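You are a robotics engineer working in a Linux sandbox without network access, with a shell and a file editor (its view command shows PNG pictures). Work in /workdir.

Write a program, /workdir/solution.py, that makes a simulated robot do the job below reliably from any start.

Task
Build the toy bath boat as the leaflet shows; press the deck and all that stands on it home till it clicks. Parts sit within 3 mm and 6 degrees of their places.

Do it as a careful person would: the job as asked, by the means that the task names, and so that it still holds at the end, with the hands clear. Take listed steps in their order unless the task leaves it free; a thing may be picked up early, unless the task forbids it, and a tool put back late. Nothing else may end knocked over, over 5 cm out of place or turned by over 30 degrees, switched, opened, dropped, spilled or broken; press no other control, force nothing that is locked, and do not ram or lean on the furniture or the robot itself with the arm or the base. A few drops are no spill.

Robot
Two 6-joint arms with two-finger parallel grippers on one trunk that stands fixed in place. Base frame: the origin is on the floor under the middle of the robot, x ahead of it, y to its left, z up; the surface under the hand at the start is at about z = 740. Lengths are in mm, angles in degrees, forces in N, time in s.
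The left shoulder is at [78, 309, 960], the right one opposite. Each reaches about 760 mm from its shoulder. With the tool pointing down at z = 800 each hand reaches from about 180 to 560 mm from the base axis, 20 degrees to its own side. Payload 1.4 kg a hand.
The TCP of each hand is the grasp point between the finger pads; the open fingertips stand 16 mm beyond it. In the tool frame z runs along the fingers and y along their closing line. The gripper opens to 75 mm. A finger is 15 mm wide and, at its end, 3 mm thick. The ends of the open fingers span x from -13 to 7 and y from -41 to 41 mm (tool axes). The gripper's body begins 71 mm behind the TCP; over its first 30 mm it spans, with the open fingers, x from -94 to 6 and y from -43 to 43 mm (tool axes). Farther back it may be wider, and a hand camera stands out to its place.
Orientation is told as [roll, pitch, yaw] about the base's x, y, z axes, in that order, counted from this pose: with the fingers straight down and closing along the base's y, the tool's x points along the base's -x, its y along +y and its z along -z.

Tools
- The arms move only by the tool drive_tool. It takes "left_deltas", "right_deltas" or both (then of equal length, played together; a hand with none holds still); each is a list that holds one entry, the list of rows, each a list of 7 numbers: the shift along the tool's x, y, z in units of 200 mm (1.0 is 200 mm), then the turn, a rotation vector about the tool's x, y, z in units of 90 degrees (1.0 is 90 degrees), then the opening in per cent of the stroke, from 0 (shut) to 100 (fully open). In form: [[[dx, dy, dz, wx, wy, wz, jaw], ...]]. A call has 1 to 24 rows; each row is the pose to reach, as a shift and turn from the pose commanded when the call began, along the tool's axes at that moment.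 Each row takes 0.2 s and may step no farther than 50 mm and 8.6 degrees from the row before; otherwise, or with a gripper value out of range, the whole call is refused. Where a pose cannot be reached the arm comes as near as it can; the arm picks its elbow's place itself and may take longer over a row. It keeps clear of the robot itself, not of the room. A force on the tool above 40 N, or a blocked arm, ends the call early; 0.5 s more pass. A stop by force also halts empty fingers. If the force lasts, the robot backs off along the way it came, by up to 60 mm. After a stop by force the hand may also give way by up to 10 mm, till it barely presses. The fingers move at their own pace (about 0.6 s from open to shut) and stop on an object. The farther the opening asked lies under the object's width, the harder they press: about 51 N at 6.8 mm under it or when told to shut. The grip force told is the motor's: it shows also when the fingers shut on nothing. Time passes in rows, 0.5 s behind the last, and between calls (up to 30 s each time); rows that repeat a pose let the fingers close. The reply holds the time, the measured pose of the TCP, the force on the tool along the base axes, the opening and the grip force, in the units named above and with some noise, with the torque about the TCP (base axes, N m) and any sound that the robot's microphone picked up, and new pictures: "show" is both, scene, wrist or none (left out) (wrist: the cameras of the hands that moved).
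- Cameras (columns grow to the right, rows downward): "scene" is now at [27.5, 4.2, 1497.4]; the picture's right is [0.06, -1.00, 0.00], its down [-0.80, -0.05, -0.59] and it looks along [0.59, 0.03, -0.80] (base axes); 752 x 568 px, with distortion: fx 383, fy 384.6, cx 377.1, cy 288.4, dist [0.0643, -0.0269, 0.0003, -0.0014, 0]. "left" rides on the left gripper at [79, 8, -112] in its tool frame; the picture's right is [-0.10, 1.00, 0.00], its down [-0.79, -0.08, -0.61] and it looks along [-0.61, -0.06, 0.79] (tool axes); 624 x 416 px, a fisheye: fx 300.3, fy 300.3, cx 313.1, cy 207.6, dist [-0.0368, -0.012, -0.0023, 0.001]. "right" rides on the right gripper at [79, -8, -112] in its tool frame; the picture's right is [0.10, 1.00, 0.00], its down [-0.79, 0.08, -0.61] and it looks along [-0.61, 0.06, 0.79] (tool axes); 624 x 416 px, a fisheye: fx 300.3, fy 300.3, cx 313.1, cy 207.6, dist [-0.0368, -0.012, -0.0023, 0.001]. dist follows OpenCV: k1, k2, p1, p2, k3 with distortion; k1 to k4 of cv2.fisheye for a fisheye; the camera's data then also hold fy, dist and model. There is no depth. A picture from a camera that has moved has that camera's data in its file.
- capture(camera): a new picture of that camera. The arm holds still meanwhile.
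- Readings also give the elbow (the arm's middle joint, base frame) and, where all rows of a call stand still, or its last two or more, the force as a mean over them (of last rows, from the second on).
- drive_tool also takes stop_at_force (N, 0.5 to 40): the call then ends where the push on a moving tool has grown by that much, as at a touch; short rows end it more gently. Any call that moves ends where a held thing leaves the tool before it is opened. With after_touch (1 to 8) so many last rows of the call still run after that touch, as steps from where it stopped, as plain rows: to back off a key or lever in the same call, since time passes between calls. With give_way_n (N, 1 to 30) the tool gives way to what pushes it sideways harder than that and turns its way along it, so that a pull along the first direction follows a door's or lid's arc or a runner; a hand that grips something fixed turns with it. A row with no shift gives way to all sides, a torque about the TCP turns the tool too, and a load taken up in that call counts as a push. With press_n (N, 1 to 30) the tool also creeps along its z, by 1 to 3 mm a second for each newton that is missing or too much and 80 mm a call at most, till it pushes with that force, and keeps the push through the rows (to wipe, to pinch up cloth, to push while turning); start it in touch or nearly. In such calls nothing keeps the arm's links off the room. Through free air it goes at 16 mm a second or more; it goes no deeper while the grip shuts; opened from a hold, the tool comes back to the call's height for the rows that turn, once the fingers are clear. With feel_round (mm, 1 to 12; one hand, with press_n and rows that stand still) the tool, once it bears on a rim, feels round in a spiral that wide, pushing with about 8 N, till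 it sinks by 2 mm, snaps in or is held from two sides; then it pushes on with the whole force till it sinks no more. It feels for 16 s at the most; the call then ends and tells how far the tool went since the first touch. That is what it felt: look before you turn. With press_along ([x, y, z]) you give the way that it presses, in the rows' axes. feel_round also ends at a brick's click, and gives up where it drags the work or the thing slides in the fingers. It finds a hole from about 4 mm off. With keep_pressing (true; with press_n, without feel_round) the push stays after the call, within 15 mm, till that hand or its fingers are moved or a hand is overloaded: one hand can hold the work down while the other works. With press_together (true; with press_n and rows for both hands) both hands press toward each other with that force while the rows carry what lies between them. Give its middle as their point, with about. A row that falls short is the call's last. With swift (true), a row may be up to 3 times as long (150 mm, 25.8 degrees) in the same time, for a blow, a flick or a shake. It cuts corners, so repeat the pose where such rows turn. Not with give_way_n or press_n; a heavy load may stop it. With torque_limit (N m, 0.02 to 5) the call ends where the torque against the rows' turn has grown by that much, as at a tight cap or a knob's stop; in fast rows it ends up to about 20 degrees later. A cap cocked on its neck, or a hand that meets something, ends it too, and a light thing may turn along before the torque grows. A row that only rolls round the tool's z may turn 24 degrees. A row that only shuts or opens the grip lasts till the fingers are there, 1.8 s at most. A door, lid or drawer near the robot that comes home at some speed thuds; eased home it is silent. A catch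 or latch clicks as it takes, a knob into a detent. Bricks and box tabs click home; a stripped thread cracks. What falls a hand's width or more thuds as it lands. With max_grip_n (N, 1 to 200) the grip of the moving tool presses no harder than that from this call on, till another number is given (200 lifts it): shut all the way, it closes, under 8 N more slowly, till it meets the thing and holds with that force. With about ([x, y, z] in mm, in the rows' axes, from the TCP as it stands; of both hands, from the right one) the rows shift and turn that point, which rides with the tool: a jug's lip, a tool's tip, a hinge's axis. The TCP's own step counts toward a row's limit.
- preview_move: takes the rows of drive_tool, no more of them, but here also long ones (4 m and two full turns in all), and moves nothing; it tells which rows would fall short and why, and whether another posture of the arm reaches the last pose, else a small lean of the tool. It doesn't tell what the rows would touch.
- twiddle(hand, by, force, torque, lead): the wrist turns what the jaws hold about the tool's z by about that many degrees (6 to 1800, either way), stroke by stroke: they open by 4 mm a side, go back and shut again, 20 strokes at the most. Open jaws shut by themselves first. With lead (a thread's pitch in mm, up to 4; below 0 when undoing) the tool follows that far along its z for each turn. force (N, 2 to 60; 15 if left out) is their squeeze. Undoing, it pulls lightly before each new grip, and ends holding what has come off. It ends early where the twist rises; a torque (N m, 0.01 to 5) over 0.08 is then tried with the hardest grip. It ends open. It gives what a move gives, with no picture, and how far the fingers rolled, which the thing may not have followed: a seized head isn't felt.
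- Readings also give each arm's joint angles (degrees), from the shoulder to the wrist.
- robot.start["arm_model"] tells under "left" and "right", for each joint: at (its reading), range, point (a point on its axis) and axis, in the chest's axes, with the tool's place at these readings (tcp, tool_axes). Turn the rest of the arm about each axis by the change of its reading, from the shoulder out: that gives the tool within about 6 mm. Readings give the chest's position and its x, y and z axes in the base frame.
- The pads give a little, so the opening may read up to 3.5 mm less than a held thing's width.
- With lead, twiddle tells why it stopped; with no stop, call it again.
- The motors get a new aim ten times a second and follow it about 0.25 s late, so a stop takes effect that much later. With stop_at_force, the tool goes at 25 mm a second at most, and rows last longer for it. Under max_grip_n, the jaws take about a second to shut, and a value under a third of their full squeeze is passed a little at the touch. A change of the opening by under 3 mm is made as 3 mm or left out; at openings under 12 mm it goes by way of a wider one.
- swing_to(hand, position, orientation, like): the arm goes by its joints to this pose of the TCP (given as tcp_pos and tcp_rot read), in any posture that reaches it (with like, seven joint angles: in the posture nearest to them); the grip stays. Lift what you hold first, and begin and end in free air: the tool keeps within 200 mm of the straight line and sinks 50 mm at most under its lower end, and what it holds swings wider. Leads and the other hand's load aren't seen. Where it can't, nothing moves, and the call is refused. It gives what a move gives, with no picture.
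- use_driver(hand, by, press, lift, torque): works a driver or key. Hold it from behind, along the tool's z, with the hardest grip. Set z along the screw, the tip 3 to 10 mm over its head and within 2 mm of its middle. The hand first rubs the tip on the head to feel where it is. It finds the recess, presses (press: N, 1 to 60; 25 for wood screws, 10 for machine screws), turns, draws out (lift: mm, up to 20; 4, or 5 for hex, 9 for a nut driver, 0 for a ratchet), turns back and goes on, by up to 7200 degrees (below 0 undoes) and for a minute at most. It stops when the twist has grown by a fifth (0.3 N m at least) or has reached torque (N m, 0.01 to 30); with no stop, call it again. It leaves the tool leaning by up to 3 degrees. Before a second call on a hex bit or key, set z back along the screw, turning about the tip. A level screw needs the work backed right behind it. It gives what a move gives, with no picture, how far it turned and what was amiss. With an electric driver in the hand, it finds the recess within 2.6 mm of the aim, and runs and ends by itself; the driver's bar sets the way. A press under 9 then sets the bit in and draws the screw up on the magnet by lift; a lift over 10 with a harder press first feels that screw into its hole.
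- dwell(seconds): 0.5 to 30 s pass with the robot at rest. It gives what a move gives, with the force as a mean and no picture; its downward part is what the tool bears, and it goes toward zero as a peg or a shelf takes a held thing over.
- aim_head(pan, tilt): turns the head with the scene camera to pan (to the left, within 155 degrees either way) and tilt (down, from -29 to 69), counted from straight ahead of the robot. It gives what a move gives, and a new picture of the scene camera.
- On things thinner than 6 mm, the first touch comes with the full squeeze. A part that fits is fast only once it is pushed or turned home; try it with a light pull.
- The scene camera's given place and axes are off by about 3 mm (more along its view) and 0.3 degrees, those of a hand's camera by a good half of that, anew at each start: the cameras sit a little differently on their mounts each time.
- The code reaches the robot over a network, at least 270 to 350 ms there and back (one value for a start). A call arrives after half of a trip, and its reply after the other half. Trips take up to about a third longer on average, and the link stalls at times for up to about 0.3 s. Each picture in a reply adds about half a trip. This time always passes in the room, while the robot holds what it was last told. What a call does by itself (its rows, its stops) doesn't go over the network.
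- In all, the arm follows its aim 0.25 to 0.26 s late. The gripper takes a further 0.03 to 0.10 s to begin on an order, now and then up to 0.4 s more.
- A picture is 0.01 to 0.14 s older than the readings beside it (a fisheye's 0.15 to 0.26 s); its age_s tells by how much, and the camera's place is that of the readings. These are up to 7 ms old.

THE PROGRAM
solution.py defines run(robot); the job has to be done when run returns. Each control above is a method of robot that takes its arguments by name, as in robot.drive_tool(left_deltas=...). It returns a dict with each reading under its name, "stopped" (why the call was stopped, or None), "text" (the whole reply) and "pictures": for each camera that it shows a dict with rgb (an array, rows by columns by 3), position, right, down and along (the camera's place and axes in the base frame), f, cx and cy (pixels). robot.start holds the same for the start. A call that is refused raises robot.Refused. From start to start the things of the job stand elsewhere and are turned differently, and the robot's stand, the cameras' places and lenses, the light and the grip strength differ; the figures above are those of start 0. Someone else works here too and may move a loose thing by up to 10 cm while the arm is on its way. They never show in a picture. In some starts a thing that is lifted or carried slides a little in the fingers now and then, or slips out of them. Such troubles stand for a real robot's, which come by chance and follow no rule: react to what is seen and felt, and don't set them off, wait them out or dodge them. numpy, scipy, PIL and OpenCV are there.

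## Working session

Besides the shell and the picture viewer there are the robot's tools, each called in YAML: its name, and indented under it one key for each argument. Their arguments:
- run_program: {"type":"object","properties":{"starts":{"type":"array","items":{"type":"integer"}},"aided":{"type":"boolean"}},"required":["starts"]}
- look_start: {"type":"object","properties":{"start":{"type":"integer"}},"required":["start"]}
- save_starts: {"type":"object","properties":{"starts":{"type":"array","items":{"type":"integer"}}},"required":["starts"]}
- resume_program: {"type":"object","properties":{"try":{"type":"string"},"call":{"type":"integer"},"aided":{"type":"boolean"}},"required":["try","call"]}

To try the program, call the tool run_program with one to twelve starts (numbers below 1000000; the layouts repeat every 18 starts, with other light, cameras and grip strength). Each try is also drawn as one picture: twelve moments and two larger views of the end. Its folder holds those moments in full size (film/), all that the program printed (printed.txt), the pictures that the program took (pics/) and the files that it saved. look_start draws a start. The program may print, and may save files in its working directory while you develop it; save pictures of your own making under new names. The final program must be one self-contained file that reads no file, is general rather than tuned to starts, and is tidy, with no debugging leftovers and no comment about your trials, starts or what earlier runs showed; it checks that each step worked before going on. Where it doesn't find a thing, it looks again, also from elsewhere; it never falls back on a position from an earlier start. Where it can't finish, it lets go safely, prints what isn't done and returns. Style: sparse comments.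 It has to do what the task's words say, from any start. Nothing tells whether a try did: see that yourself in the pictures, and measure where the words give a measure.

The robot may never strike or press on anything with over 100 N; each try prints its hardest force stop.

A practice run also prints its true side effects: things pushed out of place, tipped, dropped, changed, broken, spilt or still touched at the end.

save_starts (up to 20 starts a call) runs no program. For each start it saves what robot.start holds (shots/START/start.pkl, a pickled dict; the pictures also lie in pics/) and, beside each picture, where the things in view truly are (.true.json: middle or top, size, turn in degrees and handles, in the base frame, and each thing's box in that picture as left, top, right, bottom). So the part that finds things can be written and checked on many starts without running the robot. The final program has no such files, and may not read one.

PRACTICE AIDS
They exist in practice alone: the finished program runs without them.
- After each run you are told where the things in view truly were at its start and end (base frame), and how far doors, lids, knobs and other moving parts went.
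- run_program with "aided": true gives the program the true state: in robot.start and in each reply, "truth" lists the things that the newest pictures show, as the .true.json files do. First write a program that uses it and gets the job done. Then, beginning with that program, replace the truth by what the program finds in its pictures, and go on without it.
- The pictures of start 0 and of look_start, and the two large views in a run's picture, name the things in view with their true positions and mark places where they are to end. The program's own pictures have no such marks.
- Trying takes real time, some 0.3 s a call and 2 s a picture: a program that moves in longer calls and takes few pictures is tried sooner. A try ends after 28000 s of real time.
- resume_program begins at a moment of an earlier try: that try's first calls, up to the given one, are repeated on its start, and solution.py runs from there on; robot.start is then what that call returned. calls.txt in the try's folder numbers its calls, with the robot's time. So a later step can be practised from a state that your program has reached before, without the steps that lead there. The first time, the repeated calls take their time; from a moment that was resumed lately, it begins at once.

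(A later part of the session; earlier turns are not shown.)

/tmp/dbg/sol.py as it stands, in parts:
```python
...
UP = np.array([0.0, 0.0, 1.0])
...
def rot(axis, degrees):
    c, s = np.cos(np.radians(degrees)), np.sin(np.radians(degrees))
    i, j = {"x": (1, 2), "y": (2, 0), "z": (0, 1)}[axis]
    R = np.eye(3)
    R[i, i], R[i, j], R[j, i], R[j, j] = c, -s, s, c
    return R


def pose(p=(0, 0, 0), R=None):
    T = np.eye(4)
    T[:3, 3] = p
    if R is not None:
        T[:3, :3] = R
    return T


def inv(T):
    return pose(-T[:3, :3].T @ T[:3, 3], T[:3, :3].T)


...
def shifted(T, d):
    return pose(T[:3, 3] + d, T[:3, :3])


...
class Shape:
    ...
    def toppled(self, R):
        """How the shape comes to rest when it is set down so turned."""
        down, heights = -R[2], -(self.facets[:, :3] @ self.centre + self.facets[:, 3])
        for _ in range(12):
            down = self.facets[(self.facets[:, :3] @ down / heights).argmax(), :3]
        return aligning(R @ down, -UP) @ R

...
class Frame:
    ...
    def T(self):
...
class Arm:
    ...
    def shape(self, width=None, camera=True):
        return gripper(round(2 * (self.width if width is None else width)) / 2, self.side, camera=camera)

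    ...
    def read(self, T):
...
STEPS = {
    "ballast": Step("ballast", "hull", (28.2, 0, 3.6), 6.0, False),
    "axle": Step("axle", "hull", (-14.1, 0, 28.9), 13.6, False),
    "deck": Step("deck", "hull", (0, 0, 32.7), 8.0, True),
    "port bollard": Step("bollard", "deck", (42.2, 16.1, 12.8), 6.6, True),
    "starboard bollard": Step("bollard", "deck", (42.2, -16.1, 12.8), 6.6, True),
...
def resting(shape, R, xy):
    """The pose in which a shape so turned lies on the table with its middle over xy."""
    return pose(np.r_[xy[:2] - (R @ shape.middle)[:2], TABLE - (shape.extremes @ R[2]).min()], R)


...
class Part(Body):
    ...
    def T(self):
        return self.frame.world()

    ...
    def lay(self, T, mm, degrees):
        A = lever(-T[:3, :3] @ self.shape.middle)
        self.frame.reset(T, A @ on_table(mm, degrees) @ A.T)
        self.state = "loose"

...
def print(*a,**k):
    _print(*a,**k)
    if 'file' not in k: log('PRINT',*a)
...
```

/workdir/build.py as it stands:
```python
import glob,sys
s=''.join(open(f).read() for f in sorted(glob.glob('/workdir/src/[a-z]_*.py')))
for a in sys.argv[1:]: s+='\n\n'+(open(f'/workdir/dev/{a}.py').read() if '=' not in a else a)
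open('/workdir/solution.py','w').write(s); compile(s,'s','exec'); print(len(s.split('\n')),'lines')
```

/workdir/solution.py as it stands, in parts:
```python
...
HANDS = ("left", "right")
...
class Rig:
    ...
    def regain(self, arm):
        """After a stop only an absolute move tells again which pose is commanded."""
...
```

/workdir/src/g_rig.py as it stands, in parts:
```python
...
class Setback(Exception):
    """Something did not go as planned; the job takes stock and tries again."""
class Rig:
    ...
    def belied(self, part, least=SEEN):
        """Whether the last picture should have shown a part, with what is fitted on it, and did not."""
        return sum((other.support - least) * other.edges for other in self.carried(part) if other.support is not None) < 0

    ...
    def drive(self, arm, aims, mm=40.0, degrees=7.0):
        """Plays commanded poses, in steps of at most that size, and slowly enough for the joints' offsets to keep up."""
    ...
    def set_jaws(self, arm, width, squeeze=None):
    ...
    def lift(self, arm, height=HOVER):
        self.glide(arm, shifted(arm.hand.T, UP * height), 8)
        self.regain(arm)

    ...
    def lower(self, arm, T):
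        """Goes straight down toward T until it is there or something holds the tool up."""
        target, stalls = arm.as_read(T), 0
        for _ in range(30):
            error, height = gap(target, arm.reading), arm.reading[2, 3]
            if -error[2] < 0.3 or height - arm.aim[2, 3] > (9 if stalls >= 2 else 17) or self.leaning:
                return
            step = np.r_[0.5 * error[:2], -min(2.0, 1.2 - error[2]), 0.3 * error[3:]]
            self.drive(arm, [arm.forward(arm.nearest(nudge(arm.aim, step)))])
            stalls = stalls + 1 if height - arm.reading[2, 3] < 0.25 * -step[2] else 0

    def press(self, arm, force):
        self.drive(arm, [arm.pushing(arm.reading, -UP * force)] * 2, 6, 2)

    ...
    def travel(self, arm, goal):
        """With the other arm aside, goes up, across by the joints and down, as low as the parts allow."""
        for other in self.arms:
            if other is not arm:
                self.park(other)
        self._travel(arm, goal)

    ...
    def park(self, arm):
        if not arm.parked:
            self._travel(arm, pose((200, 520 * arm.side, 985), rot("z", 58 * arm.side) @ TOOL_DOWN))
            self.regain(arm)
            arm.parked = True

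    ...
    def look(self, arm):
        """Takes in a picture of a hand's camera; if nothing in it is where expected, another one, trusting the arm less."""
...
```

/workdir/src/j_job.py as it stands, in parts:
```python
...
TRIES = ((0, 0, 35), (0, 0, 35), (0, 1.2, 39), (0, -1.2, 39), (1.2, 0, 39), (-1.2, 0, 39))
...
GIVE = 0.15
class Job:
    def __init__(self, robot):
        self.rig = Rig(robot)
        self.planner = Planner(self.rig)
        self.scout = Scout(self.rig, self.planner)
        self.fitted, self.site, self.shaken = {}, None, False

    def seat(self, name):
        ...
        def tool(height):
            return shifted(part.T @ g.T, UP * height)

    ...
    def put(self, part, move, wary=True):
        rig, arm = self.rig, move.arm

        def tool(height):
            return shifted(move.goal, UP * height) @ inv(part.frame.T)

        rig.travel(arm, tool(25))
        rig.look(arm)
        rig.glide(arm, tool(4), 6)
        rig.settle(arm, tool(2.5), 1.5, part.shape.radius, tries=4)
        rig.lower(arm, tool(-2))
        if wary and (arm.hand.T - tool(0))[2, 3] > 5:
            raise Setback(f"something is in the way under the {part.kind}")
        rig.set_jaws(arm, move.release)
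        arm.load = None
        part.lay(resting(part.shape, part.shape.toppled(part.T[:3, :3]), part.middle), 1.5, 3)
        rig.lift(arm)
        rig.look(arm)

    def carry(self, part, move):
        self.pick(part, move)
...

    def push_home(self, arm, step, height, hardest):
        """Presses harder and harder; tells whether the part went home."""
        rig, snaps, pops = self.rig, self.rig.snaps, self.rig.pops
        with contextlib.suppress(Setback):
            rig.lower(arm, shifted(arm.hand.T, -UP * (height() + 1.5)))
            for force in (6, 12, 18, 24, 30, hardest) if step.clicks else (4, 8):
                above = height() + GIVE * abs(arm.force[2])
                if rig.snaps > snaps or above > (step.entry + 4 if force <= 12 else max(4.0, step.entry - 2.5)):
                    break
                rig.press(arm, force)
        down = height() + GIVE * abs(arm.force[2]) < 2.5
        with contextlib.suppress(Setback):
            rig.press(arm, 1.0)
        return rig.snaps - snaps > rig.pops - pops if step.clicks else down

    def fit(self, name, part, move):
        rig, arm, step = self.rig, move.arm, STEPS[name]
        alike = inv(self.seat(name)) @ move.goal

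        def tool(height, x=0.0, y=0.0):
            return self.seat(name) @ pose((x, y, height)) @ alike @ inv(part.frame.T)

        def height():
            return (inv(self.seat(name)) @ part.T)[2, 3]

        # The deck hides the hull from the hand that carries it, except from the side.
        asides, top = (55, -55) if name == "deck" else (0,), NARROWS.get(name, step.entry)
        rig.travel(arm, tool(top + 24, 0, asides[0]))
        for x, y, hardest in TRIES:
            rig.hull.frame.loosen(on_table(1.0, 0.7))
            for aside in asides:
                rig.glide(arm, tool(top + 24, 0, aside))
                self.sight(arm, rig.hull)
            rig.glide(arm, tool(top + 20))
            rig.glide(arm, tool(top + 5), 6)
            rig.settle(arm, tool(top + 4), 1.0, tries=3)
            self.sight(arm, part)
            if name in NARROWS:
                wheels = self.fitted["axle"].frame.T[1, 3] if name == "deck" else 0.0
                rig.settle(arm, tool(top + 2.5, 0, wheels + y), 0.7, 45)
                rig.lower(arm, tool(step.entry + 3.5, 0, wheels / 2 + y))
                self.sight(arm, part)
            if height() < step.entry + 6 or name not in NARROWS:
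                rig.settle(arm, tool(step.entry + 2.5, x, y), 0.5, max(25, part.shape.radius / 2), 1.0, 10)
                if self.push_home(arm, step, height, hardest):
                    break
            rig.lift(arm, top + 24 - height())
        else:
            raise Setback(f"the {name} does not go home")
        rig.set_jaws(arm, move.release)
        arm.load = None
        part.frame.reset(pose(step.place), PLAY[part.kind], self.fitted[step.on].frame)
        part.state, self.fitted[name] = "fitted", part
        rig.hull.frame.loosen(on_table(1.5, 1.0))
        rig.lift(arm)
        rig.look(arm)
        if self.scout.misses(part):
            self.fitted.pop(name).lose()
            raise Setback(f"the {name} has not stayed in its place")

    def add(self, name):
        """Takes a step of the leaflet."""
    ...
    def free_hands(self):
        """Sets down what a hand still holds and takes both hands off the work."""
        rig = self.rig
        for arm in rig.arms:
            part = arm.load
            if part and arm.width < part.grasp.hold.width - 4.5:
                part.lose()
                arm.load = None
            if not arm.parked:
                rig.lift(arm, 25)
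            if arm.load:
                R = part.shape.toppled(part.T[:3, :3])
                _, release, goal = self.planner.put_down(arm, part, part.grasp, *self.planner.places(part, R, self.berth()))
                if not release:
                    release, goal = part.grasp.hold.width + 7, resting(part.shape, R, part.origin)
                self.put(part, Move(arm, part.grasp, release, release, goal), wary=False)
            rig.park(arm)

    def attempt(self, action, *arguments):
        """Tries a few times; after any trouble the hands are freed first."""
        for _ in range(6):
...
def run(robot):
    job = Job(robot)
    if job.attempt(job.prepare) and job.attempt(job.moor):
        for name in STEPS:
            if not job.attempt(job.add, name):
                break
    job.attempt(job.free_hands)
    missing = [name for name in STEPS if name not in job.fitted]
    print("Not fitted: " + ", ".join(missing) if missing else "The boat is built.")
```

```bash
cd /workdir; sed -n 1070,1110p runs/035_start90003/calls.txt | cut -c1-220; for r in 036 037 038; do echo == $r; cut -c1-260 runs/${r}_start90003/printed.txt | head -60; done; cat dev/spy.py | head -120
```

```text
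1070 1880.2 s drive_tool
1071 1880.5 s capture
1072 1882.1 s drive_tool
1073 1883.2 s drive_tool
1074 1884.2 s drive_tool
1075 1885.2 s drive_tool
1076 1886.2 s drive_tool
1077 1887.3 s drive_tool
1078 1888.3 s drive_tool
1079 1889.4 s drive_tool
1080 1890.4 s drive_tool
1081 1891.5 s drive_tool
1082 1892.5 s drive_tool
1083 1893.5 s drive_tool
1084 1895.0 s drive_tool
1085 1896.6 s drive_tool
1086 1898.7 s drive_tool
1087 1900.5 s drive_tool
1088 1901.5 s drive_tool
1089 1901.8 s capture
1090 1904.1 s drive_tool
1091 1907.5 s drive_tool
1092 1909.2 s drive_tool
1093 1910.2 s swing_to
1094 1912.1 s drive_tool
1095 1913.8 s drive_tool
1096 1914.9 s swing_to
1097 1916.9 s drive_tool
1098 1918.5 s drive_tool
1099 1919.6 s swing_to
1100 1921.7 s drive_tool
1101 1923.3 s drive_tool
1102 1924.3 s swing_to
1103 1926.6 s drive_tool
1104 1928.3 s drive_tool
1105 1929.3 s swing_to
1106 1931.6 s drive_tool
1107 1933.3 s drive_tool
1108 1934.4 s swing_to
1109 1936.6 s drive_tool
1110 1938.2 s drive_tool
== 036
1893.5 [325.5, -2.4, 871.5] [1.7, 1.7, -5.1] F [2.3, 1.0, 5.4] w 14.1 []
    [('hull', [334.0, -8.0, 760.0], 0), ('roof', [328.0, -7.0, 850.0], 0), ('beacon', [328.0, -7.0, 861.0], 1)]
1895.2 [325.7, -2.7, 871.1] [2.0, 1.6, -5.1] F [-2.1, -2.8, 4.9] w 14.1 []
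    [('hull', [334.0, -7.0, 760.0], 0), ('roof', [328.0, -7.0, 850.0], 0), ('beacon', [328.0, -7.0, 861.0], 1)]
1897.0 [325.6, -2.3, 870.8] [2.1, 1.5, -5.1] F [1.4, -0.4, 8.5] w 14.1 []
    [('hull', [334.0, -7.0, 760.0], 0), ('roof', [328.0, -7.0, 850.0], 0), ('beacon', [328.0, -6.0, 861.0], 1)]
1898.7 [325.3, -2.0, 870.6] [2.2, 1.5, -5.1] F [0.9, 0.1, 10.2] w 14.1 []
    [('hull', [334.0, -7.0, 760.0], 0), ('roof', [328.0, -7.0, 850.0], 0), ('beacon', [328.0, -6.0, 861.0], 1)]
1900.4 [325.2, -2.9, 869.6] [2.4, 1.4, -5.1] F [2.4, 1.1, 11.4] w 14.1 ['heard: snap']
    [('hull', [334.0, -7.0, 760.0], 0), ('roof', [328.0, -7.0, 850.0], 0), ('beacon', [328.0, -7.0, 860.0], 1)]
== 037
time_s: 1896.6
left_tcp_pos: [206.7, 507.5, 985.8]
left_tcp_rot: [1.8, 1.3, 59.3]
left_ft_force: [-0.1, 0.2, -0.4]
left_moment: [0.05, 0.01, 0.03]
left_grip_width: 52.2
left_grip_force: 0.0
left_joint angles: [-54.5, 6.9, 0.0, 96.2, 78.3, 91.6, 4.8]
left_elbow: [90.0, 342.0, 1222.0]
right_tcp_pos: [326.7, -4.5, 869.2]
right_tcp_rot: [1.3, 1.5, -5.1]
right_ft_force: [0.0, -0.2, 10.8]
right_moment: [0.05, -0.04, 0.0]
right_grip_width: 14.1
right_grip_force: 53.4
right_joint angles: [42.5, 37.7, 0.0, 80.0, 62.3, 88.0, 47.5]
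right_elbow: [194.1, -178.0, 1169.1]
right joints allow a turn about the tool's z of: [70.0, -170.0]
chest position: [-0.1, -0.1, 960.2]
chest axes: [[1.0, 0.0, 0.0001], [0.0, 1.0, 0.0], [-0.0001, 0.0, 1.0]]
head pan, tilt: [0.1, 56.1]
heard: snap
    [('hull', [334.0, -8.0, 760.0], 0), ('roof', [328.0, -7.0, 850.0], 0), ('beacon', [328.0, -7.0, 860.0], 1)]
== 038
time_s: 1898.7
left_tcp_pos: [206.7, 507.5, 985.8]
left_tcp_rot: [1.8, 1.3, 59.3]
left_ft_force: [-0.1, 0.2, -0.4]
left_moment: [0.05, 0.01, 0.03]
left_grip_width: 52.2
left_grip_force: 0.0
left_joint angles: [-54.5, 6.9, 0.0, 96.2, 78.4, 91.6, 4.8]
left_elbow: [90.0, 342.0, 1222.0]
right_tcp_pos: [325.9, -4.3, 870.8]
right_tcp_rot: [1.5, 1.8, -5.0]
right_ft_force: [-3.0, -3.4, 0.1]
right_moment: [0.11, -0.01, 0.01]
right_grip_width: 14.1
right_grip_force: 53.4
right_joint angles: [42.4, 37.6, 0.0, 79.8, 62.7, 87.7, 47.5]
right_elbow: [194.1, -178.0, 1169.1]
right joints allow a turn about the tool's z of: [70.0, -170.0]
chest position: [0.0, -0.1, 960.2]
chest axes: [[1.0, 0.0, 0.0], [0.0, 1.0, 0.0], [0.0, 0.0, 1.0]]
head pan, tilt: [0.1, 56.1]
heard: pop
    [('hull', [334.0, -8.0, 760.0], 0), ('roof', [328.0, -7.0, 850.0], 0), ('beacon', [328.0, -7.0, 861.0], 1)]
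# development harness
import pickle,os,time
np.set_printoptions(precision=1,suppress=True,linewidth=190)
NAMES={'red boat hull':'hull','beige boat deck':'deck','white cabin':'cabin','blue wheelhouse':'wheelhouse','red roof':'roof','black bollard':'bollard','yellow smokestack':'stack','white mast':'mast','blue pennant':'pennant','orange life ring':'ring','green beacon':'beacon','steel ballast block':'ballast','green paddle axle':'axle'}
LOG=None
def log(*a):
    global LOG
    if LOG is None: LOG=open('log.txt','w')
    print(*a,file=LOG,flush=True)
_print=print
def print(*a,**k):
    _print(*a,**k)
    if 'file' not in k: log('PRINT',*a)
class Spy:
    def __init__(s,robot): s.r=robot; s.start=robot.start; s.Refused=robot.Refused; s.n=0; s.truth=[]; s.pic=None; s.t=0; s.npic=0
    def __getattr__(s,k):
        def f(**kw):
            r=getattr(s.r,k)(**kw); s.n+=1; s.t=r.get('time_s',s.t)
            if r.get('pictures'): s.pic=list(r['pictures'].values())[0]; s.truth=r.get('truth',[]); s.npic=s.n; spy_moved(s)
            ex=[l for l in r.get('text','').split('\n') if l and not l.startswith(('stops so far','time_s','left_','right_','chest','head','left joints','right joints')) and k=='drive_tool']
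            if ex or r.get('stopped'): log(f'   !! call {s.n}',r.get('stopped'),ex)
            return r
        return f
SEENAT={}; TOUCHED=set()
def spy_moved(s):
    for k in {NAMES.get(t['name'],t['name']) for t in s.truth}:
        C=[np.array(t['centre'],float) for t in s.truth if NAMES.get(t['name'],t['name'])==k]; L=SEENAT.setdefault(k,[]); n=2 if k in('bollard','ring','stack') else 1
        new=[c for c in C if all(np.linalg.norm(c-p)>8 for p in L)]
        for c in new:
            if len(L)>=n and k not in TOUCHED: log(f'MOVED {k} call {s.n} to {c} from {min(L,key=lambda p:np.linalg.norm(c-p))}')
        if len(C)==n: L[:]=C
        else:
            L[:]=[next((c for c in C if np.linalg.norm(c-p)<=8),p) for p in L]+new
def spy_overlay(view,rgb,outlines,sc=2):
    im=cv2.resize(rgb,None,fx=sc,fy=sc,interpolation=cv2.INTER_CUBIC)
    for o in outlines:
        for p,w,er,tr in zip((view.project(o.place())+.5)*sc-.5,o.weight,o.errors(),o.trust):
            cv2.circle(im,tuple(np.round(p*16).astype(int)),13,(0,255,0) if w>0.3*tr and abs(er)<0.8 else (255,255,0) if w>0.3*tr else (255,0,255),-1,cv2.LINE_AA,4)
    return im[::-1,::-1] if view.lens.fisheye else im
def spy_wrap(cls,name,after=None,before=None):
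    f=getattr(cls,name)
    def g(self,*a,**k):
        if before: before(self,*a,**k)
        r=f(self,*a,**k)
        if after: after(self,r,*a,**k)
        return r
    setattr(cls,name,g)
def spy_true(s,p):
    t=[t for t in s.truth if NAMES.get(t['name'])==p.kind]
    if not t: return ''
    t=min(t,key=lambda t:np.linalg.norm(t['centre']-p.middle)); return f" true-est {t['centre']-p.middle} tilt {t['tilt']} yaw {t['yaw']}/{heading(p.T[:3,0]):.0f}"
def spy_match(rig,r,view,parts=None):
    s=rig.robot
    if parts and parts[0].state in('held','fitted'): return
    os.makedirs('ov',exist_ok=True); known=rig.known
    cv2.imwrite(f'ov/{s.npic:04d}.jpg',spy_overlay(view,s.pic['rgb'],[Outline(view,p,known).match(2) for p in known if p.support is not None])[:,:,::-1],[1,85])
    if parts: log(f'  found {s.npic}',parts[0].kind,parts[0].middle,f'up {parts[0].T[2,:3]} support',parts[0].support and round(parts[0].support,2),spy_true(s,parts[0])); return
    txt=''
    for p in known:
        if p.state=='held': txt=f' held {gap(p.frame.T,inv(p.grasp.T))*[1,1,1,57,57,57]} sd{np.sqrt(np.diag(p.frame.cov()))*[1,1,1,57,57,57]}'+spy_true(s,p)
    log(f'  look {s.npic} {"hand" if view.lens.fisheye else "scene"}',' '.join(f'{p.kind[:4]}{"*" if p.state=="held" else ""}={p.support:.1f}' for p in known if p.support is not None and (p.support<.5 or p.state=='held' or p.kind=='hull')),txt)
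spy_wrap(Rig,'match',spy_match)
spy_wrap(Rig,'settle',lambda rig,r,*a,**k:log(f'  settle {rig.robot.n} miss {r:.1f}'))
SPY={}
def spy_state(arm):
    p=arm.load; name=SPY.get('name')
    return f"F{arm.force} lead{gap(arm.aim,arm.reading)[:3]} "+(f"at{gap(inv(SPY['job'].seat(name))@p.T@inv(SPY['alike']),np.eye(4))*[1,1,1,57,57,57]}" if name and p else '')
spy_wrap(Rig,'lower',lambda rig,r,arm,T:log(f'  lower {rig.robot.n} left {arm.hand.T[2,3]-T[2,3]:.1f}',spy_state(arm)))
spy_wrap(Rig,'press',lambda rig,r,arm,f:log(f'  press {rig.robot.n} {f}',spy_state(arm)))
def spy_pick(job,part,move):
    SPY['name']=None; T=part.T@move.grasp.T; TOUCHED.clear(); TOUCHED.update([part.kind]+(['bollard','ring','stack'] if 0 else []))
    log(f'PICK {part.kind} call {job.rig.robot.n} t={job.rig.robot.t} {move.arm.name} at{part.middle} z-axis{T[:3,2]} q{move.arm.joints(T).round()} hold{move.grasp.hold.middle} pad{move.grasp.pad} open {move.opening} -> {move.goal[:3,3]} up{move.goal[2,:3]} q{move.arm.joints(move.goal@move.grasp.T).round()}')
spy_wrap(Job,'pick',lambda job,r,part,move:log(f'  width {move.arm.width}'),spy_pick)
def spy_drag(job,part,arm,T,stroke): log(f'DRAG {part.kind} call {job.rig.robot.n} {arm.name} at{part.middle} tool{T[:3,3]} z-axis{T[:3,2]} q{arm.joints(T).round()} stroke{stroke}')
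spy_wrap(Job,'drag',None,spy_drag)
def spy_fit(job,name,part,move): SPY.update(job=job,name=name,alike=inv(job.seat(name))@move.goal); log('FIT',name)
def spy_fitted(job,r,name,part,move): SPY['name']=None; log(f"DONE {name} support {part.support}",spy_true(job.rig.robot,part),'hull',spy_true(job.rig.robot,job.rig.hull))
spy_wrap(Job,'fit',spy_fitted,spy_fit)
spy_wrap(Scout,'inspect',None,lambda sc,part:log(f'INSPECT {part.kind} call {sc.rig.robot.n} {part.middle}'))
def truth_pose(t):
    n=NAMES[t['name']]; shape=SHAPES[n]
    R=rot('z',t['yaw']) if t['tilt']==0 else rot('z',t['yaw']+180)@rot('y',-90) if n!='pennant' else rot('z',t['yaw'])@rot('x',90)@rot('z',8.6)
    T=resting(shape,R,np.array(t['centre']))
    if n=='mast': T[2,3]+=10
    return T
_run=run
def run(robot):
    t=time.process_time(); _run(Spy(robot)); log('cpu',time.process_time()-t)
spy_wrap(Finder,'misfits',lambda f,r,rivals:f.view.lens.fisheye and log('  rivals',f.kind,[f'{s.score:.2f}/{m/r.min():.2f}/{apart(f.kind,s.T,rivals[0].T):.0f}' for s,m in zip(rivals,r)]))
def spy_frames(rig): return [rig.head,rig.head.parent]+[f for a in rig.arms for f in (a.hand,a.mount)]+[p.frame for p in rig.parts]
def spy_save(job,name):
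    rig=job.rig; F=spy_frames(rig); os.makedirs('state',exist_ok=True); log('STEP',name,'call',rig.robot.n,'t',rig.robot.t)
    d=dict(x=rig.belief.x,P=rig.belief.P,frames=[(f.base,f.gain,F.index(f.parent) if f.parent else None) for f in F],site=job.site,
      parts=[(p.state,p.fallen,p.origin) for p in rig.parts],fitted={k:rig.parts.index(p) for k,p in job.fitted.items()},
      arms=[{k:getattr(a,k) for k in ('q','reading','aim','width','force','jaw','squeeze','parked','adrift')} for a in rig.arms],name=name)
    pickle.dump(d,open(f'state/{rig.robot.n}.pkl','wb'))
def spy_load(job,f):
    d=pickle.load(open(f,'rb')); rig=job.rig; F=spy_frames(rig); rig.belief.x,rig.belief.P,job.site=d['x'],d['P'],d['site']
    for fr,(b,g,p) in zip(F,d['frames']): fr.base,fr.gain,fr.parent=b,g,None if p is None else F[p]
    for p,s in zip(rig.parts,d['parts']): p.state,p.fallen,p.origin=s
    job.fitted={k:rig.parts[i] for k,i in d['fitted'].items()}
    for a,s in zip(rig.arms,d['arms']): a.__dict__.update(s)
    return d['name']
spy_wrap(Job,'add',None,spy_save)
```

```bash
cd /workdir; cp -r src /tmp/src_035; python - <<'EOF'
p='src/j_job.py'; s=open(p).read()
def rep(a,b):
    global s
    assert s.count(a)==1,a
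    s=s.replace(a,b)
rep('''        self.fitted, self.site, self.shaken = {}, None, False
''','''        self.fitted, self.unclicked, self.site, self.shaken, self.balks = {}, set(), None, False, 0
''')
rep('''            raise Setback(f"something is in the way under the {part.kind}")
        rig.set_jaws(arm, move.release)
        arm.load = None
        part.lay(''','''            raise Setback(f"something is in the way under the {part.kind}")
        self.let_go(arm, move.release)

    def let_go(self, arm, opening):
        rig, part = self.rig, arm.load
        rig.set_jaws(arm, opening)
        arm.load = None
        part.lay(''')
a=s.index('    def push_home('); b=s.index('    def fit(')
s=s[:a]+'''    def push_home(self, arm, step, height, hardest):
        """Presses harder and harder; a part that clicks and springs back is pressed again and eased less. Tells whether it went in."""
        rig, snaps, pops = self.rig, self.rig.snaps, self.rig.pops
        with contextlib.suppress(Setback):
            rig.lower(arm, shifted(arm.hand.T, -UP * (height() + 1.5)))
        for eased in (1.0, 3.0, 5.0, 8.0):
            heard = rig.snaps
            with contextlib.suppress(Setback):
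                for force in (6, 12, 18, 24, 30, hardest) if step.clicks else (4, 8):
                    above = height() + GIVE * abs(arm.force[2])
                    if rig.snaps > heard or above > (step.entry + 4 if force <= 12 else max(4.0, step.entry - 2.5)):
                        break
                    if eased > 1 or rig.snaps == snaps:
                        rig.press(arm, force)
            down = height() + GIVE * abs(arm.force[2]) < 2.5
            with contextlib.suppress(Setback):
                rig.press(arm, eased)
            if rig.snaps == snaps or rig.snaps - snaps > rig.pops - pops:
                break
        return rig.snaps > snaps if step.clicks else down

    def withdraw(self, arm, height, clear):
        """Draws a part that has not gone home out again; if the boat comes along, sets it back and tells so."""
        rig, low, deep = self.rig, arm.reading, height() < 3.5
        rig.lift(arm, clear - height())
        if deep:
            rig.look(arm)
            if rig.belied(rig.hull) or height() < clear / 2:
                rig.drive(arm, [low], 6)
                return False
        return True

'''+s[b:]
rep('''        rig.travel(arm, tool(top + 24, 0, asides[0]))
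''','''        rig.travel(arm, tool(top + 24, 0, asides[0]))
        catches = rig.snaps - rig.pops
''')
rep('''            rig.lift(arm, top + 24 - height())
        else:
            raise Setback(f"the {name} does not go home")
        rig.set_jaws(arm, move.release)
        arm.load = None
''','''            if not self.withdraw(arm, height, top + 24):
                self.push_home(arm, step, height, TRIES[-1][2])
                break
        else:
            raise Setback(f"the {name} does not go home")
        rig.set_jaws(arm, move.release)
        arm.load = None
        self.unclicked.discard(name)
        if step.clicks and rig.snaps - rig.pops <= catches:
            self.unclicked.add(name)
''')
rep('''        """Sets down what a hand still holds and takes both hands off the work."""
''','''        """Sets down what a hand still holds, at the third try right where it is, and takes both hands off the work."""
''')
rep('''            if arm.load:
                R = part.shape.toppled(part.T[:3, :3])
''','''            self.balks += bool(arm.load)
            if arm.load and self.balks > 2:
                with contextlib.suppress(Setback):
                    rig.lower(arm, shifted(resting(part.shape, part.T[:3, :3], part.middle) @ inv(part.frame.T), -UP * 2))
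                self.let_go(arm, arm.width + 12)
            elif arm.load:
                R = part.shape.toppled(part.T[:3, :3])
''')
rep('''            rig.park(arm)

    def attempt(''','''            rig.park(arm)
        self.balks = 0

    def attempt(''')
rep('''    missing = [name for name in STEPS if name not in job.fitted]
    print("Not fitted: " + ", ".join(missing) if missing else "The boat is built.")''','''    undone = [name for name in STEPS if name not in job.fitted or name in job.unclicked]
    print("Not home: " + ", ".join(undone) if undone else "The boat is built.")''')
open(p,'w').write(s)
p='src/g_rig.py'; s=open(p).read()
rep('''        for _ in range(30):
            error, height = gap''','''        for _ in range(120):
            error, height = gap''')
open(p,'w').write(s)
EOF
cat dev/exp9.py; ls dev/*.py | tr '\n' ' '
```

```text
TRIES=((0,0,35),)+TRIES
_ph=Job.push_home; _fit=Job.fit; FORCED=set()
def fit2(self,name,part,move):
    global TRIES
    TRIES=(((0,3.0,35) if name=='deck' and name not in FORCED else (0,0,35)),)+TRIES[1:]
    return _fit(self,name,part,move)
Job.fit=fit2
def ph(self,arm,step,height,hardest):
    ok=_ph(self,arm,step,height,hardest); name=SPY['name']
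    if name in('deck','port bollard') and name not in FORCED:
        FORCED.add(name)
        try: self.rig.press(arm,30); self.rig.press(arm,48)
        except Setback as e: log('FORCED STOP',name,ok,e)
        with contextlib.suppress(Setback): self.rig.press(arm,1.0)
    return ok
Job.push_home=ph
spy_wrap(Rig,'regain',lambda rig,r,arm:SPY.get('adrift') and log('REGAINED',arm.adrift,gap(arm.aim,arm.reading)[:3]),lambda rig,arm:(SPY.update(adrift=arm.adrift),arm.adrift and log('ADRIFT',gap(arm.aim,arm.reading)[:3])))
_add=Job.add
def add2(self,name):
    if list(STEPS).index(name)<=4: _add(self,name)
Job.add=add2
dev/ba.py dev/calls.py dev/crops.py dev/data.py dev/draw.py dev/e1.py dev/ed.py dev/errfit.py dev/exp1.py dev/exp2.py dev/exp3.py dev/exp4.py dev/exp5.py dev/exp6.py dev/exp9.py dev/fake.py dev/geo.py dev/grip.py dev/kin.py dev/kin0.py dev/lib.py dev/loc.py dev/models.py dev/mont.py dev/mv.py dev/old_vision.py dev/oldlib.py dev/ov.py dev/pics.py dev/sol_027.py dev/sol_033.py dev/sol_034.py dev/sol_035.py dev/spy.py dev/stats.py dev/t1.py dev/t10.py dev/t11.py dev/t12.py dev/t13.py dev/t14.py dev/t15.py dev/t2.py dev/t20.py dev/t21.py dev/t22.py dev/t23.py dev/t24.py dev/t25.py dev/t26.py dev/t3.py dev/t30.py dev/t31.py dev/t32.py dev/t33.py dev/t34.py dev/t35.py dev/t36.py dev/t37.py dev/t38.py dev/t39.py dev/t4.py dev/t40.py dev/t41.py dev/t5.py dev/t50.py dev/t51.py dev/t52.py dev/t53.py dev/t54.py dev/t55.py dev/t56.py dev/t57.py dev/t6.py dev/t7.py dev/t8.py dev/t9.py dev/tilts.py dev/truth.py dev/views.py 
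```

```bash
cd /workdir; python - <<'EOF'
p='src/j_job.py'; s=open(p).read()
def rep(a,b):
    global s
    assert s.count(a)==1,a
    s=s.replace(a,b)
rep('''        rig, snaps, pops = self.rig, self.rig.snaps, self.rig.pops
''','''        rig, snaps, heard, pops = self.rig, self.rig.snaps, self.rig.snaps, self.rig.pops
''')
rep('''            heard = rig.snaps
            with contextlib''','''            with contextlib''')
rep('''                    if eased > 1 or rig.snaps == snaps:
                        rig.press(arm, force)
''','''                    rig.press(arm, force)
''')
rep('''            if rig.snaps == snaps or rig.snaps - snaps > rig.pops - pops:
                break
''','''            heard = rig.snaps
            if heard == snaps or heard - snaps > rig.pops - pops:
                break
''')
open(p,'w').write(s)
EOF
cat > dev/exp10.py <<'EOF'
np.set_printoptions(precision=1,suppress=True)
class Tap:
    def __init__(s,r):
        s.r=r; s.Refused=r.Refused; s.start=dict(r.start); s.start['text']=''
        s.start['pictures']={h:r.capture(camera=h)['pictures'][h] for h in HANDS}
    def __getattr__(s,k):
        def f(**kw):
            r=getattr(s.r,k)(**kw)
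            if k!='capture': print(k,r['time_s'],r['right_tcp_pos'],r['right_ft_force'],r['right_grip_width'],r['stopped'],[l for l in r['text'].splitlines() if l.startswith('heard')])
            return r
        return f
def run(robot):
    t=Tap(robot); job=Job(t); rig=job.rig; arm=rig.arms[1]; arm.jaw=0.0
    arm.adrift=True; rig.regain(arm)
    print('home',job.push_home(arm,STEPS['beacon'],lambda:0.0,35),rig.snaps,rig.pops)
    rig.set_jaws(arm,30); rig.lift(arm); print(rig.snaps,rig.pops)
    print([(x['name'],np.round(x['centre'],1).tolist()) for x in robot.capture(camera='right')['truth'] if 'hull' in x['name'] or 'beacon' in x['name'] or 'roof' in x['name']])
EOF
python build.py exp10
```

```text
2160 lines
```

resume_program:
  try: "035_start90003"
  call: 1086
  aided: true

```text
start 90003: the program ran to its end; ended at 1964 s after 39 calls; force stops 0; side effects: none; picture: runs/039_start90003/film.png
truly, at the start (base frame, mm): red boat hull middle [353.0, 207.0, 760.0], turned -160.0 degrees; steel ballast block middle [507.0, 556.0, 749.0], turned 69.0 degrees; green paddle axle middle [508.0, 414.0, 765.0], turned -129.0 degrees; orange life ring middle [680.0, 62.0, 744.0], turned 81.0 degrees; orange life ring middle [425.0, 493.0, 744.0], turned 93.0 degrees; beige boat deck middle [515.0, 73.0, 757.0], turned -96.0 degrees; black bollard middle [566.0, 228.0, 748.0], turned 45.0 degrees; black bollard middle [439.0, 308.0, 748.0], turned 149.0 degrees; white cabin middle [405.0, -8.0, 758.0], turned -80.0 degrees; blue wheelhouse middle [503.0, -111.0, 753.0], turned 85.0 degrees; red roof middle [624.0, 195.0, 749.0], turned 91.0 degrees; green beacon middle [581.0, -264.0, 749.0], turned -166.0 degrees; white mast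 middle [608.0, -76.0, 795.0], turned -81.0 degrees; blue pennant middle [470.0, -245.0, 744.0], turned -74.0 degrees; yellow smokestack middle [758.0, 71.0, 749.0], turned 42.0 degrees; yellow smokestack middle [425.0, -124.0, 749.0], turned 16.0 degrees
truly, at the end (base frame, mm): red boat hull middle [334.0, -8.0, 760.0], turned 177.0 degrees; green paddle axle middle [348.0, -9.0, 769.0], turned 176.0 degrees; orange life ring middle [414.0, -13.0, 800.0], turned -161.0 degrees; beige boat deck middle [334.0, -8.0, 790.0], turned 177.0 degrees; black bollard middle [294.0, 10.0, 794.0], turned -55.0 degrees; black bollard middle [292.0, -22.0, 794.0], turned -121.0 degrees; white cabin middle [352.0, -9.0, 804.0], turned 177.0 degrees; blue wheelhouse middle [328.0, -8.0, 830.0], turned 176.0 degrees; red roof middle [328.0, -8.0, 850.0], turned -3.0 degrees; green beacon middle [328.0, -8.0, 860.0], turned 89.0 degrees; blue pennant middle [470.0, -245.0, 744.0], turned -74.0 degrees; yellow smokestack middle [356.0, -10.0, 834.0], turned -26.0 degrees; yellow smokestack middle [379.0, -11.0, 834.0], turned -166.0 degrees; peg board middle [614.0, -116.0, 750.0], turned -81.0 degrees
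[326.3, -4.3, 870.8] [2.0, 1.8, 2.2] 14.1 None []
drive_tool 1903.9 [326.3, -4.2, 870.7] [2.7, 2.1, 3.4] 14.1 None []
drive_tool 1904.9 [325.8, -3.5, 870.8] [3.9, 3.8, 5.6] 14.1 None []
drive_tool 1905.9 [325.4, -3.3, 870.5] [-0.4, -0.8, 3.2] 14.1 None []
drive_tool 1907.4 [325.4, -3.7, 869.9] [0.4, -0.7, 4.5] 14.1 None []
drive_tool 1909.0 [325.3, -3.6, 869.2] [0.4, 0.1, 12.0] 14.1 None []
drive_tool 1910.7 [324.8, -3.5, 868.3] [2.8, 2.0, 18.3] 14.1 None []
drive_tool 1912.3 [324.9, -4.4, 866.8] [2.3, -0.1, 24.1] 14.1 None []
drive_tool 1914.0 [323.7, -5.4, 863.4] [-0.3, -0.3, 28.1] 14.1 None ['heard: pop']
drive_tool 1915.6 [323.5, -6.0, 860.8] [-0.4, -0.1, 32.7] 14.1 None ['heard: snap']
drive_tool 1919.6 [325.1, -3.7, 870.4] [3.0, 3.3, 5.3] 14.1 None []
drive_tool 1921.0 [325.0, -3.7, 870.1] [4.2, 4.0, 6.2] 14.1 None []
drive_tool 1922.6 [326.2, -4.4, 869.4] [3.9, 4.0, 11.6] 14.1 None []
drive_tool 1924.3 [326.0, -4.8, 868.3] [-0.6, 0.2, 17.2] 14.1 None []
drive_tool 1926.0 [325.7, -5.1, 866.9] [0.1, 1.0, 23.3] 14.1 None []
drive_tool 1927.6 [324.1, -6.0, 864.7] [0.8, 0.4, 28.5] 14.1 None []
drive_tool 1929.3 [323.3, -6.5, 860.8] [0.1, 2.4, 33.5] 14.1 None []
drive_tool 1933.1 [325.0, -3.8, 870.1] [4.7, 3.2, 7.3] 14.1 None []
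drive_tool 1934.4 [325.3, -4.2, 869.7] [0.3, -0.3, 5.6] 14.1 None []
drive_tool 1936.0 [325.8, -4.6, 869.1] [0.8, 1.3, 12.1] 14.1 None []
drive_tool 1937.7 [325.9, -5.2, 868.0] [-0.4, 0.3, 15.7] 14.1 None []
drive_tool 1939.3 [325.5, -4.8, 867.4] [-1.0, 1.5, 22.9] 14.1 None []
drive_tool 1940.9 [324.0, -6.3, 863.8] [-0.9, 0.5, 29.4] 14.1 None []
drive_tool 1942.6 [323.8, -7.1, 860.7] [1.0, 0.5, 33.4] 14.1 None []
drive_tool 1946.2 [325.1, -4.3, 869.4] [-1.4, -1.5, 7.6] 14.1 None []
drive_tool 1947.7 [326.1, -5.0, 869.9] [0.6, 1.9, 6.3] 14.1 None []
drive_tool 1949.3 [326.3, -5.5, 868.8] [0.5, -1.0, 10.4] 14.1 None []
drive_tool 1951.0 [326.4, -5.8, 868.1] [1.3, 2.7, 17.2] 14.1 None []
drive_tool 1952.7 [326.1, -5.6, 867.2] [-1.2, 0.3, 23.6] 14.1 None []
drive_tool 1954.3 [324.4, -7.0, 864.1] [-0.4, 0.0, 28.4] 14.1 None []
drive_tool 1955.9 [323.4, -7.2, 860.9] [-0.9, 1.5, 32.9] 14.1 None []
drive_tool 1959.4 [325.5, -4.3, 869.2] [1.0, 0.5, 11.3] 14.1 None []
home True 1 1
drive_tool 1961.0 [325.0, -4.0, 869.1] [0.1, -0.5, 11.1] 29.2 None []
drive_tool 1963.3 [324.4, -3.8, 900.2] [-0.1, -0.3, -0.9] 30.0 None []
1 1
[('red boat hull', [334.0, -8.0, 760.0]), ('red roof', [328.0, -8.0, 850.0]), ('green beacon', [328.0, -8.0, 860.0])]
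```

```bash
cd /workdir; cat > dev/tap.py <<'EOF'
np.set_printoptions(precision=1,suppress=True)
class Tap:
    def __init__(s,r):
        s.r=r; s.Refused=r.Refused; s.start=dict(r.start); s.start['text']=''
        s.start['pictures']={h:r.capture(camera=h)['pictures'][h] for h in HANDS}
    def __getattr__(s,k):
        def f(**kw):
            r=getattr(s.r,k)(**kw); h=[l for l in r['text'].splitlines() if l.startswith('heard')]
            if h or r.get('stopped'): print('  ',k,r['time_s'],r['right_tcp_pos'],r['right_ft_force'],r['right_grip_width'],r['stopped'],h)
            return r
        return f
def tell(robot,tag):
    print(tag,[(x['name'].split()[-1],[int(v) for v in x['centre']],int(x['yaw']),x['tilt']) for x in robot.capture(camera='scene')['truth']+robot.capture(camera='right')['truth'] if any(k in x['name'] for k in('hull','beacon','roof','wheelh','cabin','deck'))][-6:])
EOF
cat > dev/exp10.py <<'EOF'
def run(robot):
    t=Tap(robot); job=Job(t); rig=job.rig; arm=rig.arms[1]; arm.jaw=0.0
    tell(robot,'start')
    arm.adrift=True; rig.regain(arm)
    T=arm.aim; rig.drive(arm,[T@pose(R=rot('z',20))],5,3); tell(robot,'twisted')
    rig.drive(arm,[T],5,3); tell(robot,'back')
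    rig.set_jaws(arm,30); tell(robot,'open')
    rig.drive(arm,[shifted(T,UP*4)],5,3)
    rig.set_jaws(arm,0); tell(robot,'regrip')
    rig.lift(arm,20); tell(robot,'lifted')
EOF
python build.py tap exp10
```

```text
2168 lines
```

resume_program:
  try: "035_start90003"
  call: 1086
  aided: true

```text
start 90003: the program ran to its end; ended at 1918 s after 22 calls; force stops 0; side effects: boat beacon is still touched; picture: runs/040_start90003/film.png
truly, at the start (base frame, mm): red boat hull middle [353.0, 207.0, 760.0], turned -160.0 degrees; steel ballast block middle [507.0, 556.0, 749.0], turned 69.0 degrees; green paddle axle middle [508.0, 414.0, 765.0], turned -129.0 degrees; orange life ring middle [680.0, 62.0, 744.0], turned 81.0 degrees; orange life ring middle [425.0, 493.0, 744.0], turned 93.0 degrees; beige boat deck middle [515.0, 73.0, 757.0], turned -96.0 degrees; black bollard middle [566.0, 228.0, 748.0], turned 45.0 degrees; black bollard middle [439.0, 308.0, 748.0], turned 149.0 degrees; white cabin middle [405.0, -8.0, 758.0], turned -80.0 degrees; blue wheelhouse middle [503.0, -111.0, 753.0], turned 85.0 degrees; red roof middle [624.0, 195.0, 749.0], turned 91.0 degrees; green beacon middle [581.0, -264.0, 749.0], turned -166.0 degrees; white mast middle [608.0, -76.0, 795.0], turned -81.0 degrees; blue pennant middle [470.0, -245.0, 744.0], turned -74.0 degrees; yellow smokestack middle [758.0, 71.0, 749.0], turned 42.0 degrees; yellow smokestack middle [425.0, -124.0, 749.0], turned 16.0 degrees
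truly, at the end (base frame, mm): red boat hull middle [333.0, -11.0, 769.0], turned -178.0 degrees; green paddle axle middle [348.0, -11.0, 778.0], turned -178.0 degrees; orange life ring middle [414.0, -9.0, 808.0], turned -156.0 degrees; beige boat deck middle [334.0, -11.0, 799.0], turned -178.0 degrees; black bollard middle [292.0, 4.0, 804.0], turned -50.0 degrees; black bollard middle [293.0, -28.0, 804.0], turned -116.0 degrees; white cabin middle [351.0, -10.0, 813.0], turned -178.0 degrees; blue wheelhouse middle [328.0, -11.0, 840.0], turned -179.0 degrees; red roof middle [328.0, -11.0, 859.0], turned 2.0 degrees; green beacon middle [328.0, -11.0, 870.0], turned 88.0 degrees; blue pennant middle [470.0, -245.0, 744.0], turned -74.0 degrees; yellow smokestack middle [356.0, -10.0, 843.0], turned -21.0 degrees; yellow smokestack middle [380.0, -9.0, 843.0], turned -161.0 degrees; peg board middle [614.0, -116.0, 750.0], turned -81.0 degrees
start [('hull', [334, -8, 760], 177, 0), ('deck', [334, -8, 790], 177, 0), ('cabin', [352, -9, 804], 177, 0), ('wheelhouse', [328, -7, 830], 176, 0), ('roof', [328, -7, 850], -3, 0), ('beacon', [328, -7, 861], 89, 1)]
twisted [('hull', [334, -7, 760], 177, 0), ('deck', [334, -7, 790], 177, 0), ('cabin', [352, -8, 804], 177, 0), ('wheelhouse', [328, -7, 830], 176, 0), ('roof', [328, -7, 850], -4, 0), ('beacon', [328, -7, 861], 69, 1)]
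   drive_tool 1907.1 [327.0, -5.0, 871.1] [-1.9, -2.6, -1.2] 14.1 None ['heard: snap']
back [('hull', [336, -9, 760], -178, 0), ('deck', [336, -9, 790], -178, 0), ('cabin', [354, -8, 804], -178, 0), ('wheelhouse', [330, -9, 830], -179, 0), ('roof', [330, -9, 850], 2, 0), ('beacon', [330, -9, 861], 88, 1)]
open [('hull', [336, -9, 760], -178, 0), ('deck', [336, -9, 790], -178, 0), ('cabin', [354, -8, 804], -178, 0), ('wheelhouse', [330, -9, 830], -179, 0), ('roof', [330, -9, 850], 2, 0), ('beacon', [330, -9, 860], 88, 0)]
regrip [('hull', [336, -9, 760], -178, 0), ('deck', [336, -9, 790], -178, 0), ('cabin', [354, -9, 804], -178, 0), ('wheelhouse', [330, -9, 830], -179, 0), ('roof', [330, -9, 850], 2, 0), ('beacon', [330, -9, 861], 88, 0)]
lifted [('hull', [333, -11, 769], -178, 1), ('deck', [334, -11, 799], -178, 1), ('cabin', [351, -10, 813], -178, 1), ('wheelhouse', [328, -11, 840], -179, 1), ('roof', [328, -11, 859], 2, 1), ('beacon', [328, -11, 870], 88, 1)]
```

```bash
cd /workdir; sed -n '/^SHAPES/,/^}/p' src/b_shapes.py; grep -n "FINGERTIP" src/*.py | head; sed -n '/^def rod/,/^$/p;/^def disc/,/^$/p;/^def lathe/,/^$/p' src/b_shapes.py; sed -n '/def fitting/,/^$/p' src/h_plan.py
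```

```text
SHAPES = {name: Shape(solids) for name, solids in {
    "hull": hull_solids(),
    "ballast": painted("steel", box(-20, 20, -11, 11, 0, 18)),
    "axle": axle_solids(),
    "deck": painted("beige", prism(inset(HULL_OUTLINE, 3.8), 0, 8), prism(HULL_OUTLINE, 8, 12.4),
                    plug(-17.1, 33.2, 14.2, 11, 20.8, 1), peg(-79.5, 0, 5.7, 11, 33.6, 1), peg(72.4, 0, 2.9, 11, 23.4, 0.8),
                    peg(42.2, 16.1, 2.9, 11, 19.4, 0.8), peg(42.2, -16.1, 2.9, 11, 19.4, 0.8)),
    "bollard": painted("black", lathe([(6.3, 0), (6.3, 13)]), lathe([(7.5, 12), (7.5, 14.5), (5, 15.7), (2, 16)])),
    "ring": ring_solids(),
    "cabin": painted("white", soft_box(40, 20, 0, 27.9, 2.6, 1), peg(-28.2, 0, 4.9, 27, 36.1, 1),
                     peg(-4.1, 0, 4.9, 27, 36.1, 1), plug(24.2, 7.9, 12.1, 27, 35.8, 1))
    + painted("glass", *[across(lathe([(4, -20.1), (4, 20.1)], x, 16.4, 16)) for x in (-27.2, -9.1, 9.1, 27.2)]),
    "stack": painted("yellow", lathe([(9, 0), (9, 29)])) + painted("black", lathe([(9, 29), (9, 40)])),
    "wheelhouse": painted("blue", soft_box(13, 18, 0, 25.5, 2.3, 1), plug(0, 7.5, 11.7, 24, 32, 1))
    + painted("glass", box(0, 13.1, -12.8, 12.8, 12.7, 21.3), box(-9, 9, -18.1, 18.1, 12.7, 21.3)),
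    "roof": painted("red", soft_box(15, 22, 0, 10.4, 3.7, 1), peg(0, 0, 2.8, 9, 19, 0.8)),
    "beacon": painted("green", lathe([(7.5, 0)] + [(7.5 * np.cos(e), 10.5 + 7.5 * np.sin(e)) for e in np.radians(range(0, 81, 20))])),
    "mast": painted("white", lathe([(7, 0), (7, 16.9), (4.7, 19.9)]), lathe([(4.7, 5), (4.7, 80.2)]), peg(0, 0, 3.1, 79, 90, 0.8)),
    "pennant": painted("blue", lathe([(6, 0), (6, 19), (4, 21)]), across(prism([(-5, 1.5), (-5, 19.5), (-34.3, 10.6)], -0.8, 0.8))),
    "board": painted("wood", box(-70, 70, -27.8, 27.8, 0, 9.8), *[peg(x, 0, 2.9, 9, 20, 0.8) for x in (-43, 43)]),
}.items()}
src/b_shapes.py:199:FINGERTIP = 15.5
src/b_shapes.py:200:FINGER_SECTIONS = ((FINGERTIP, -5.9, 6.7, 2.8, 0.1), (-10.8, -27.7, 6.5, 7.6, 0.6),
src/d_arm.py:18:HAND_CORNERS = np.r_[box(78, 96, -23, 23, -138, -112), box(-97, 6, -44, 44, -86, -60), box(-77, -10, -33, 33, -212, -210)[:4], [(0, 0, FINGERTIP)]]
src/h_plan.py:208:                tip = np.array([0.4, -np.sign(R[2, 1]) * (OPEN / 2 + 3), FINGERTIP])
def lathe(profile, x=0.0, y=0.0, sides=24):
    a = np.arange(sides) * 2 * np.pi / sides
    return np.concatenate([np.c_[x + r * np.cos(a), y + r * np.sin(a), np.full(sides, z)] for r, z in profile])

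    def fitting(self, part, seat):
        """The move that takes an upright part straight to its place on the boat, or None."""
        options = []
        for way in self.seatings(part, seat):
            for alike in likenesses(part.kind) if way.release else ():
                g = way.grasp._replace(T=alike @ way.grasp.T)
                cost = way.cost + way.arm.strain(part.T @ g.T) + shunned(part, part.T @ g.T)
                options.append(way._replace(grasp=g, goal=seat @ inv(alike), cost=cost))
        for move in sorted(options, key=lambda move: move.cost):
            opening = np.isfinite(move.cost) and self.opening(move.arm, part, part.T, move.grasp)
            if opening:
                return move._replace(opening=opening)
        return None

    def fitting_strain(self, part, places, seat):
        """For many upright places of a part, what its best grasp for the boat would cost there."""
        best = np.full(len(places), np.inf)
        for way in self.seatings(part, seat):
            for alike in likenesses(part.kind)[::1 if KINDS[part.kind].symmetry else 3]:
                best = np.minimum(best, way.cost + way.arm.strain(places @ (alike @ way.grasp.T), 12))
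        return best
```

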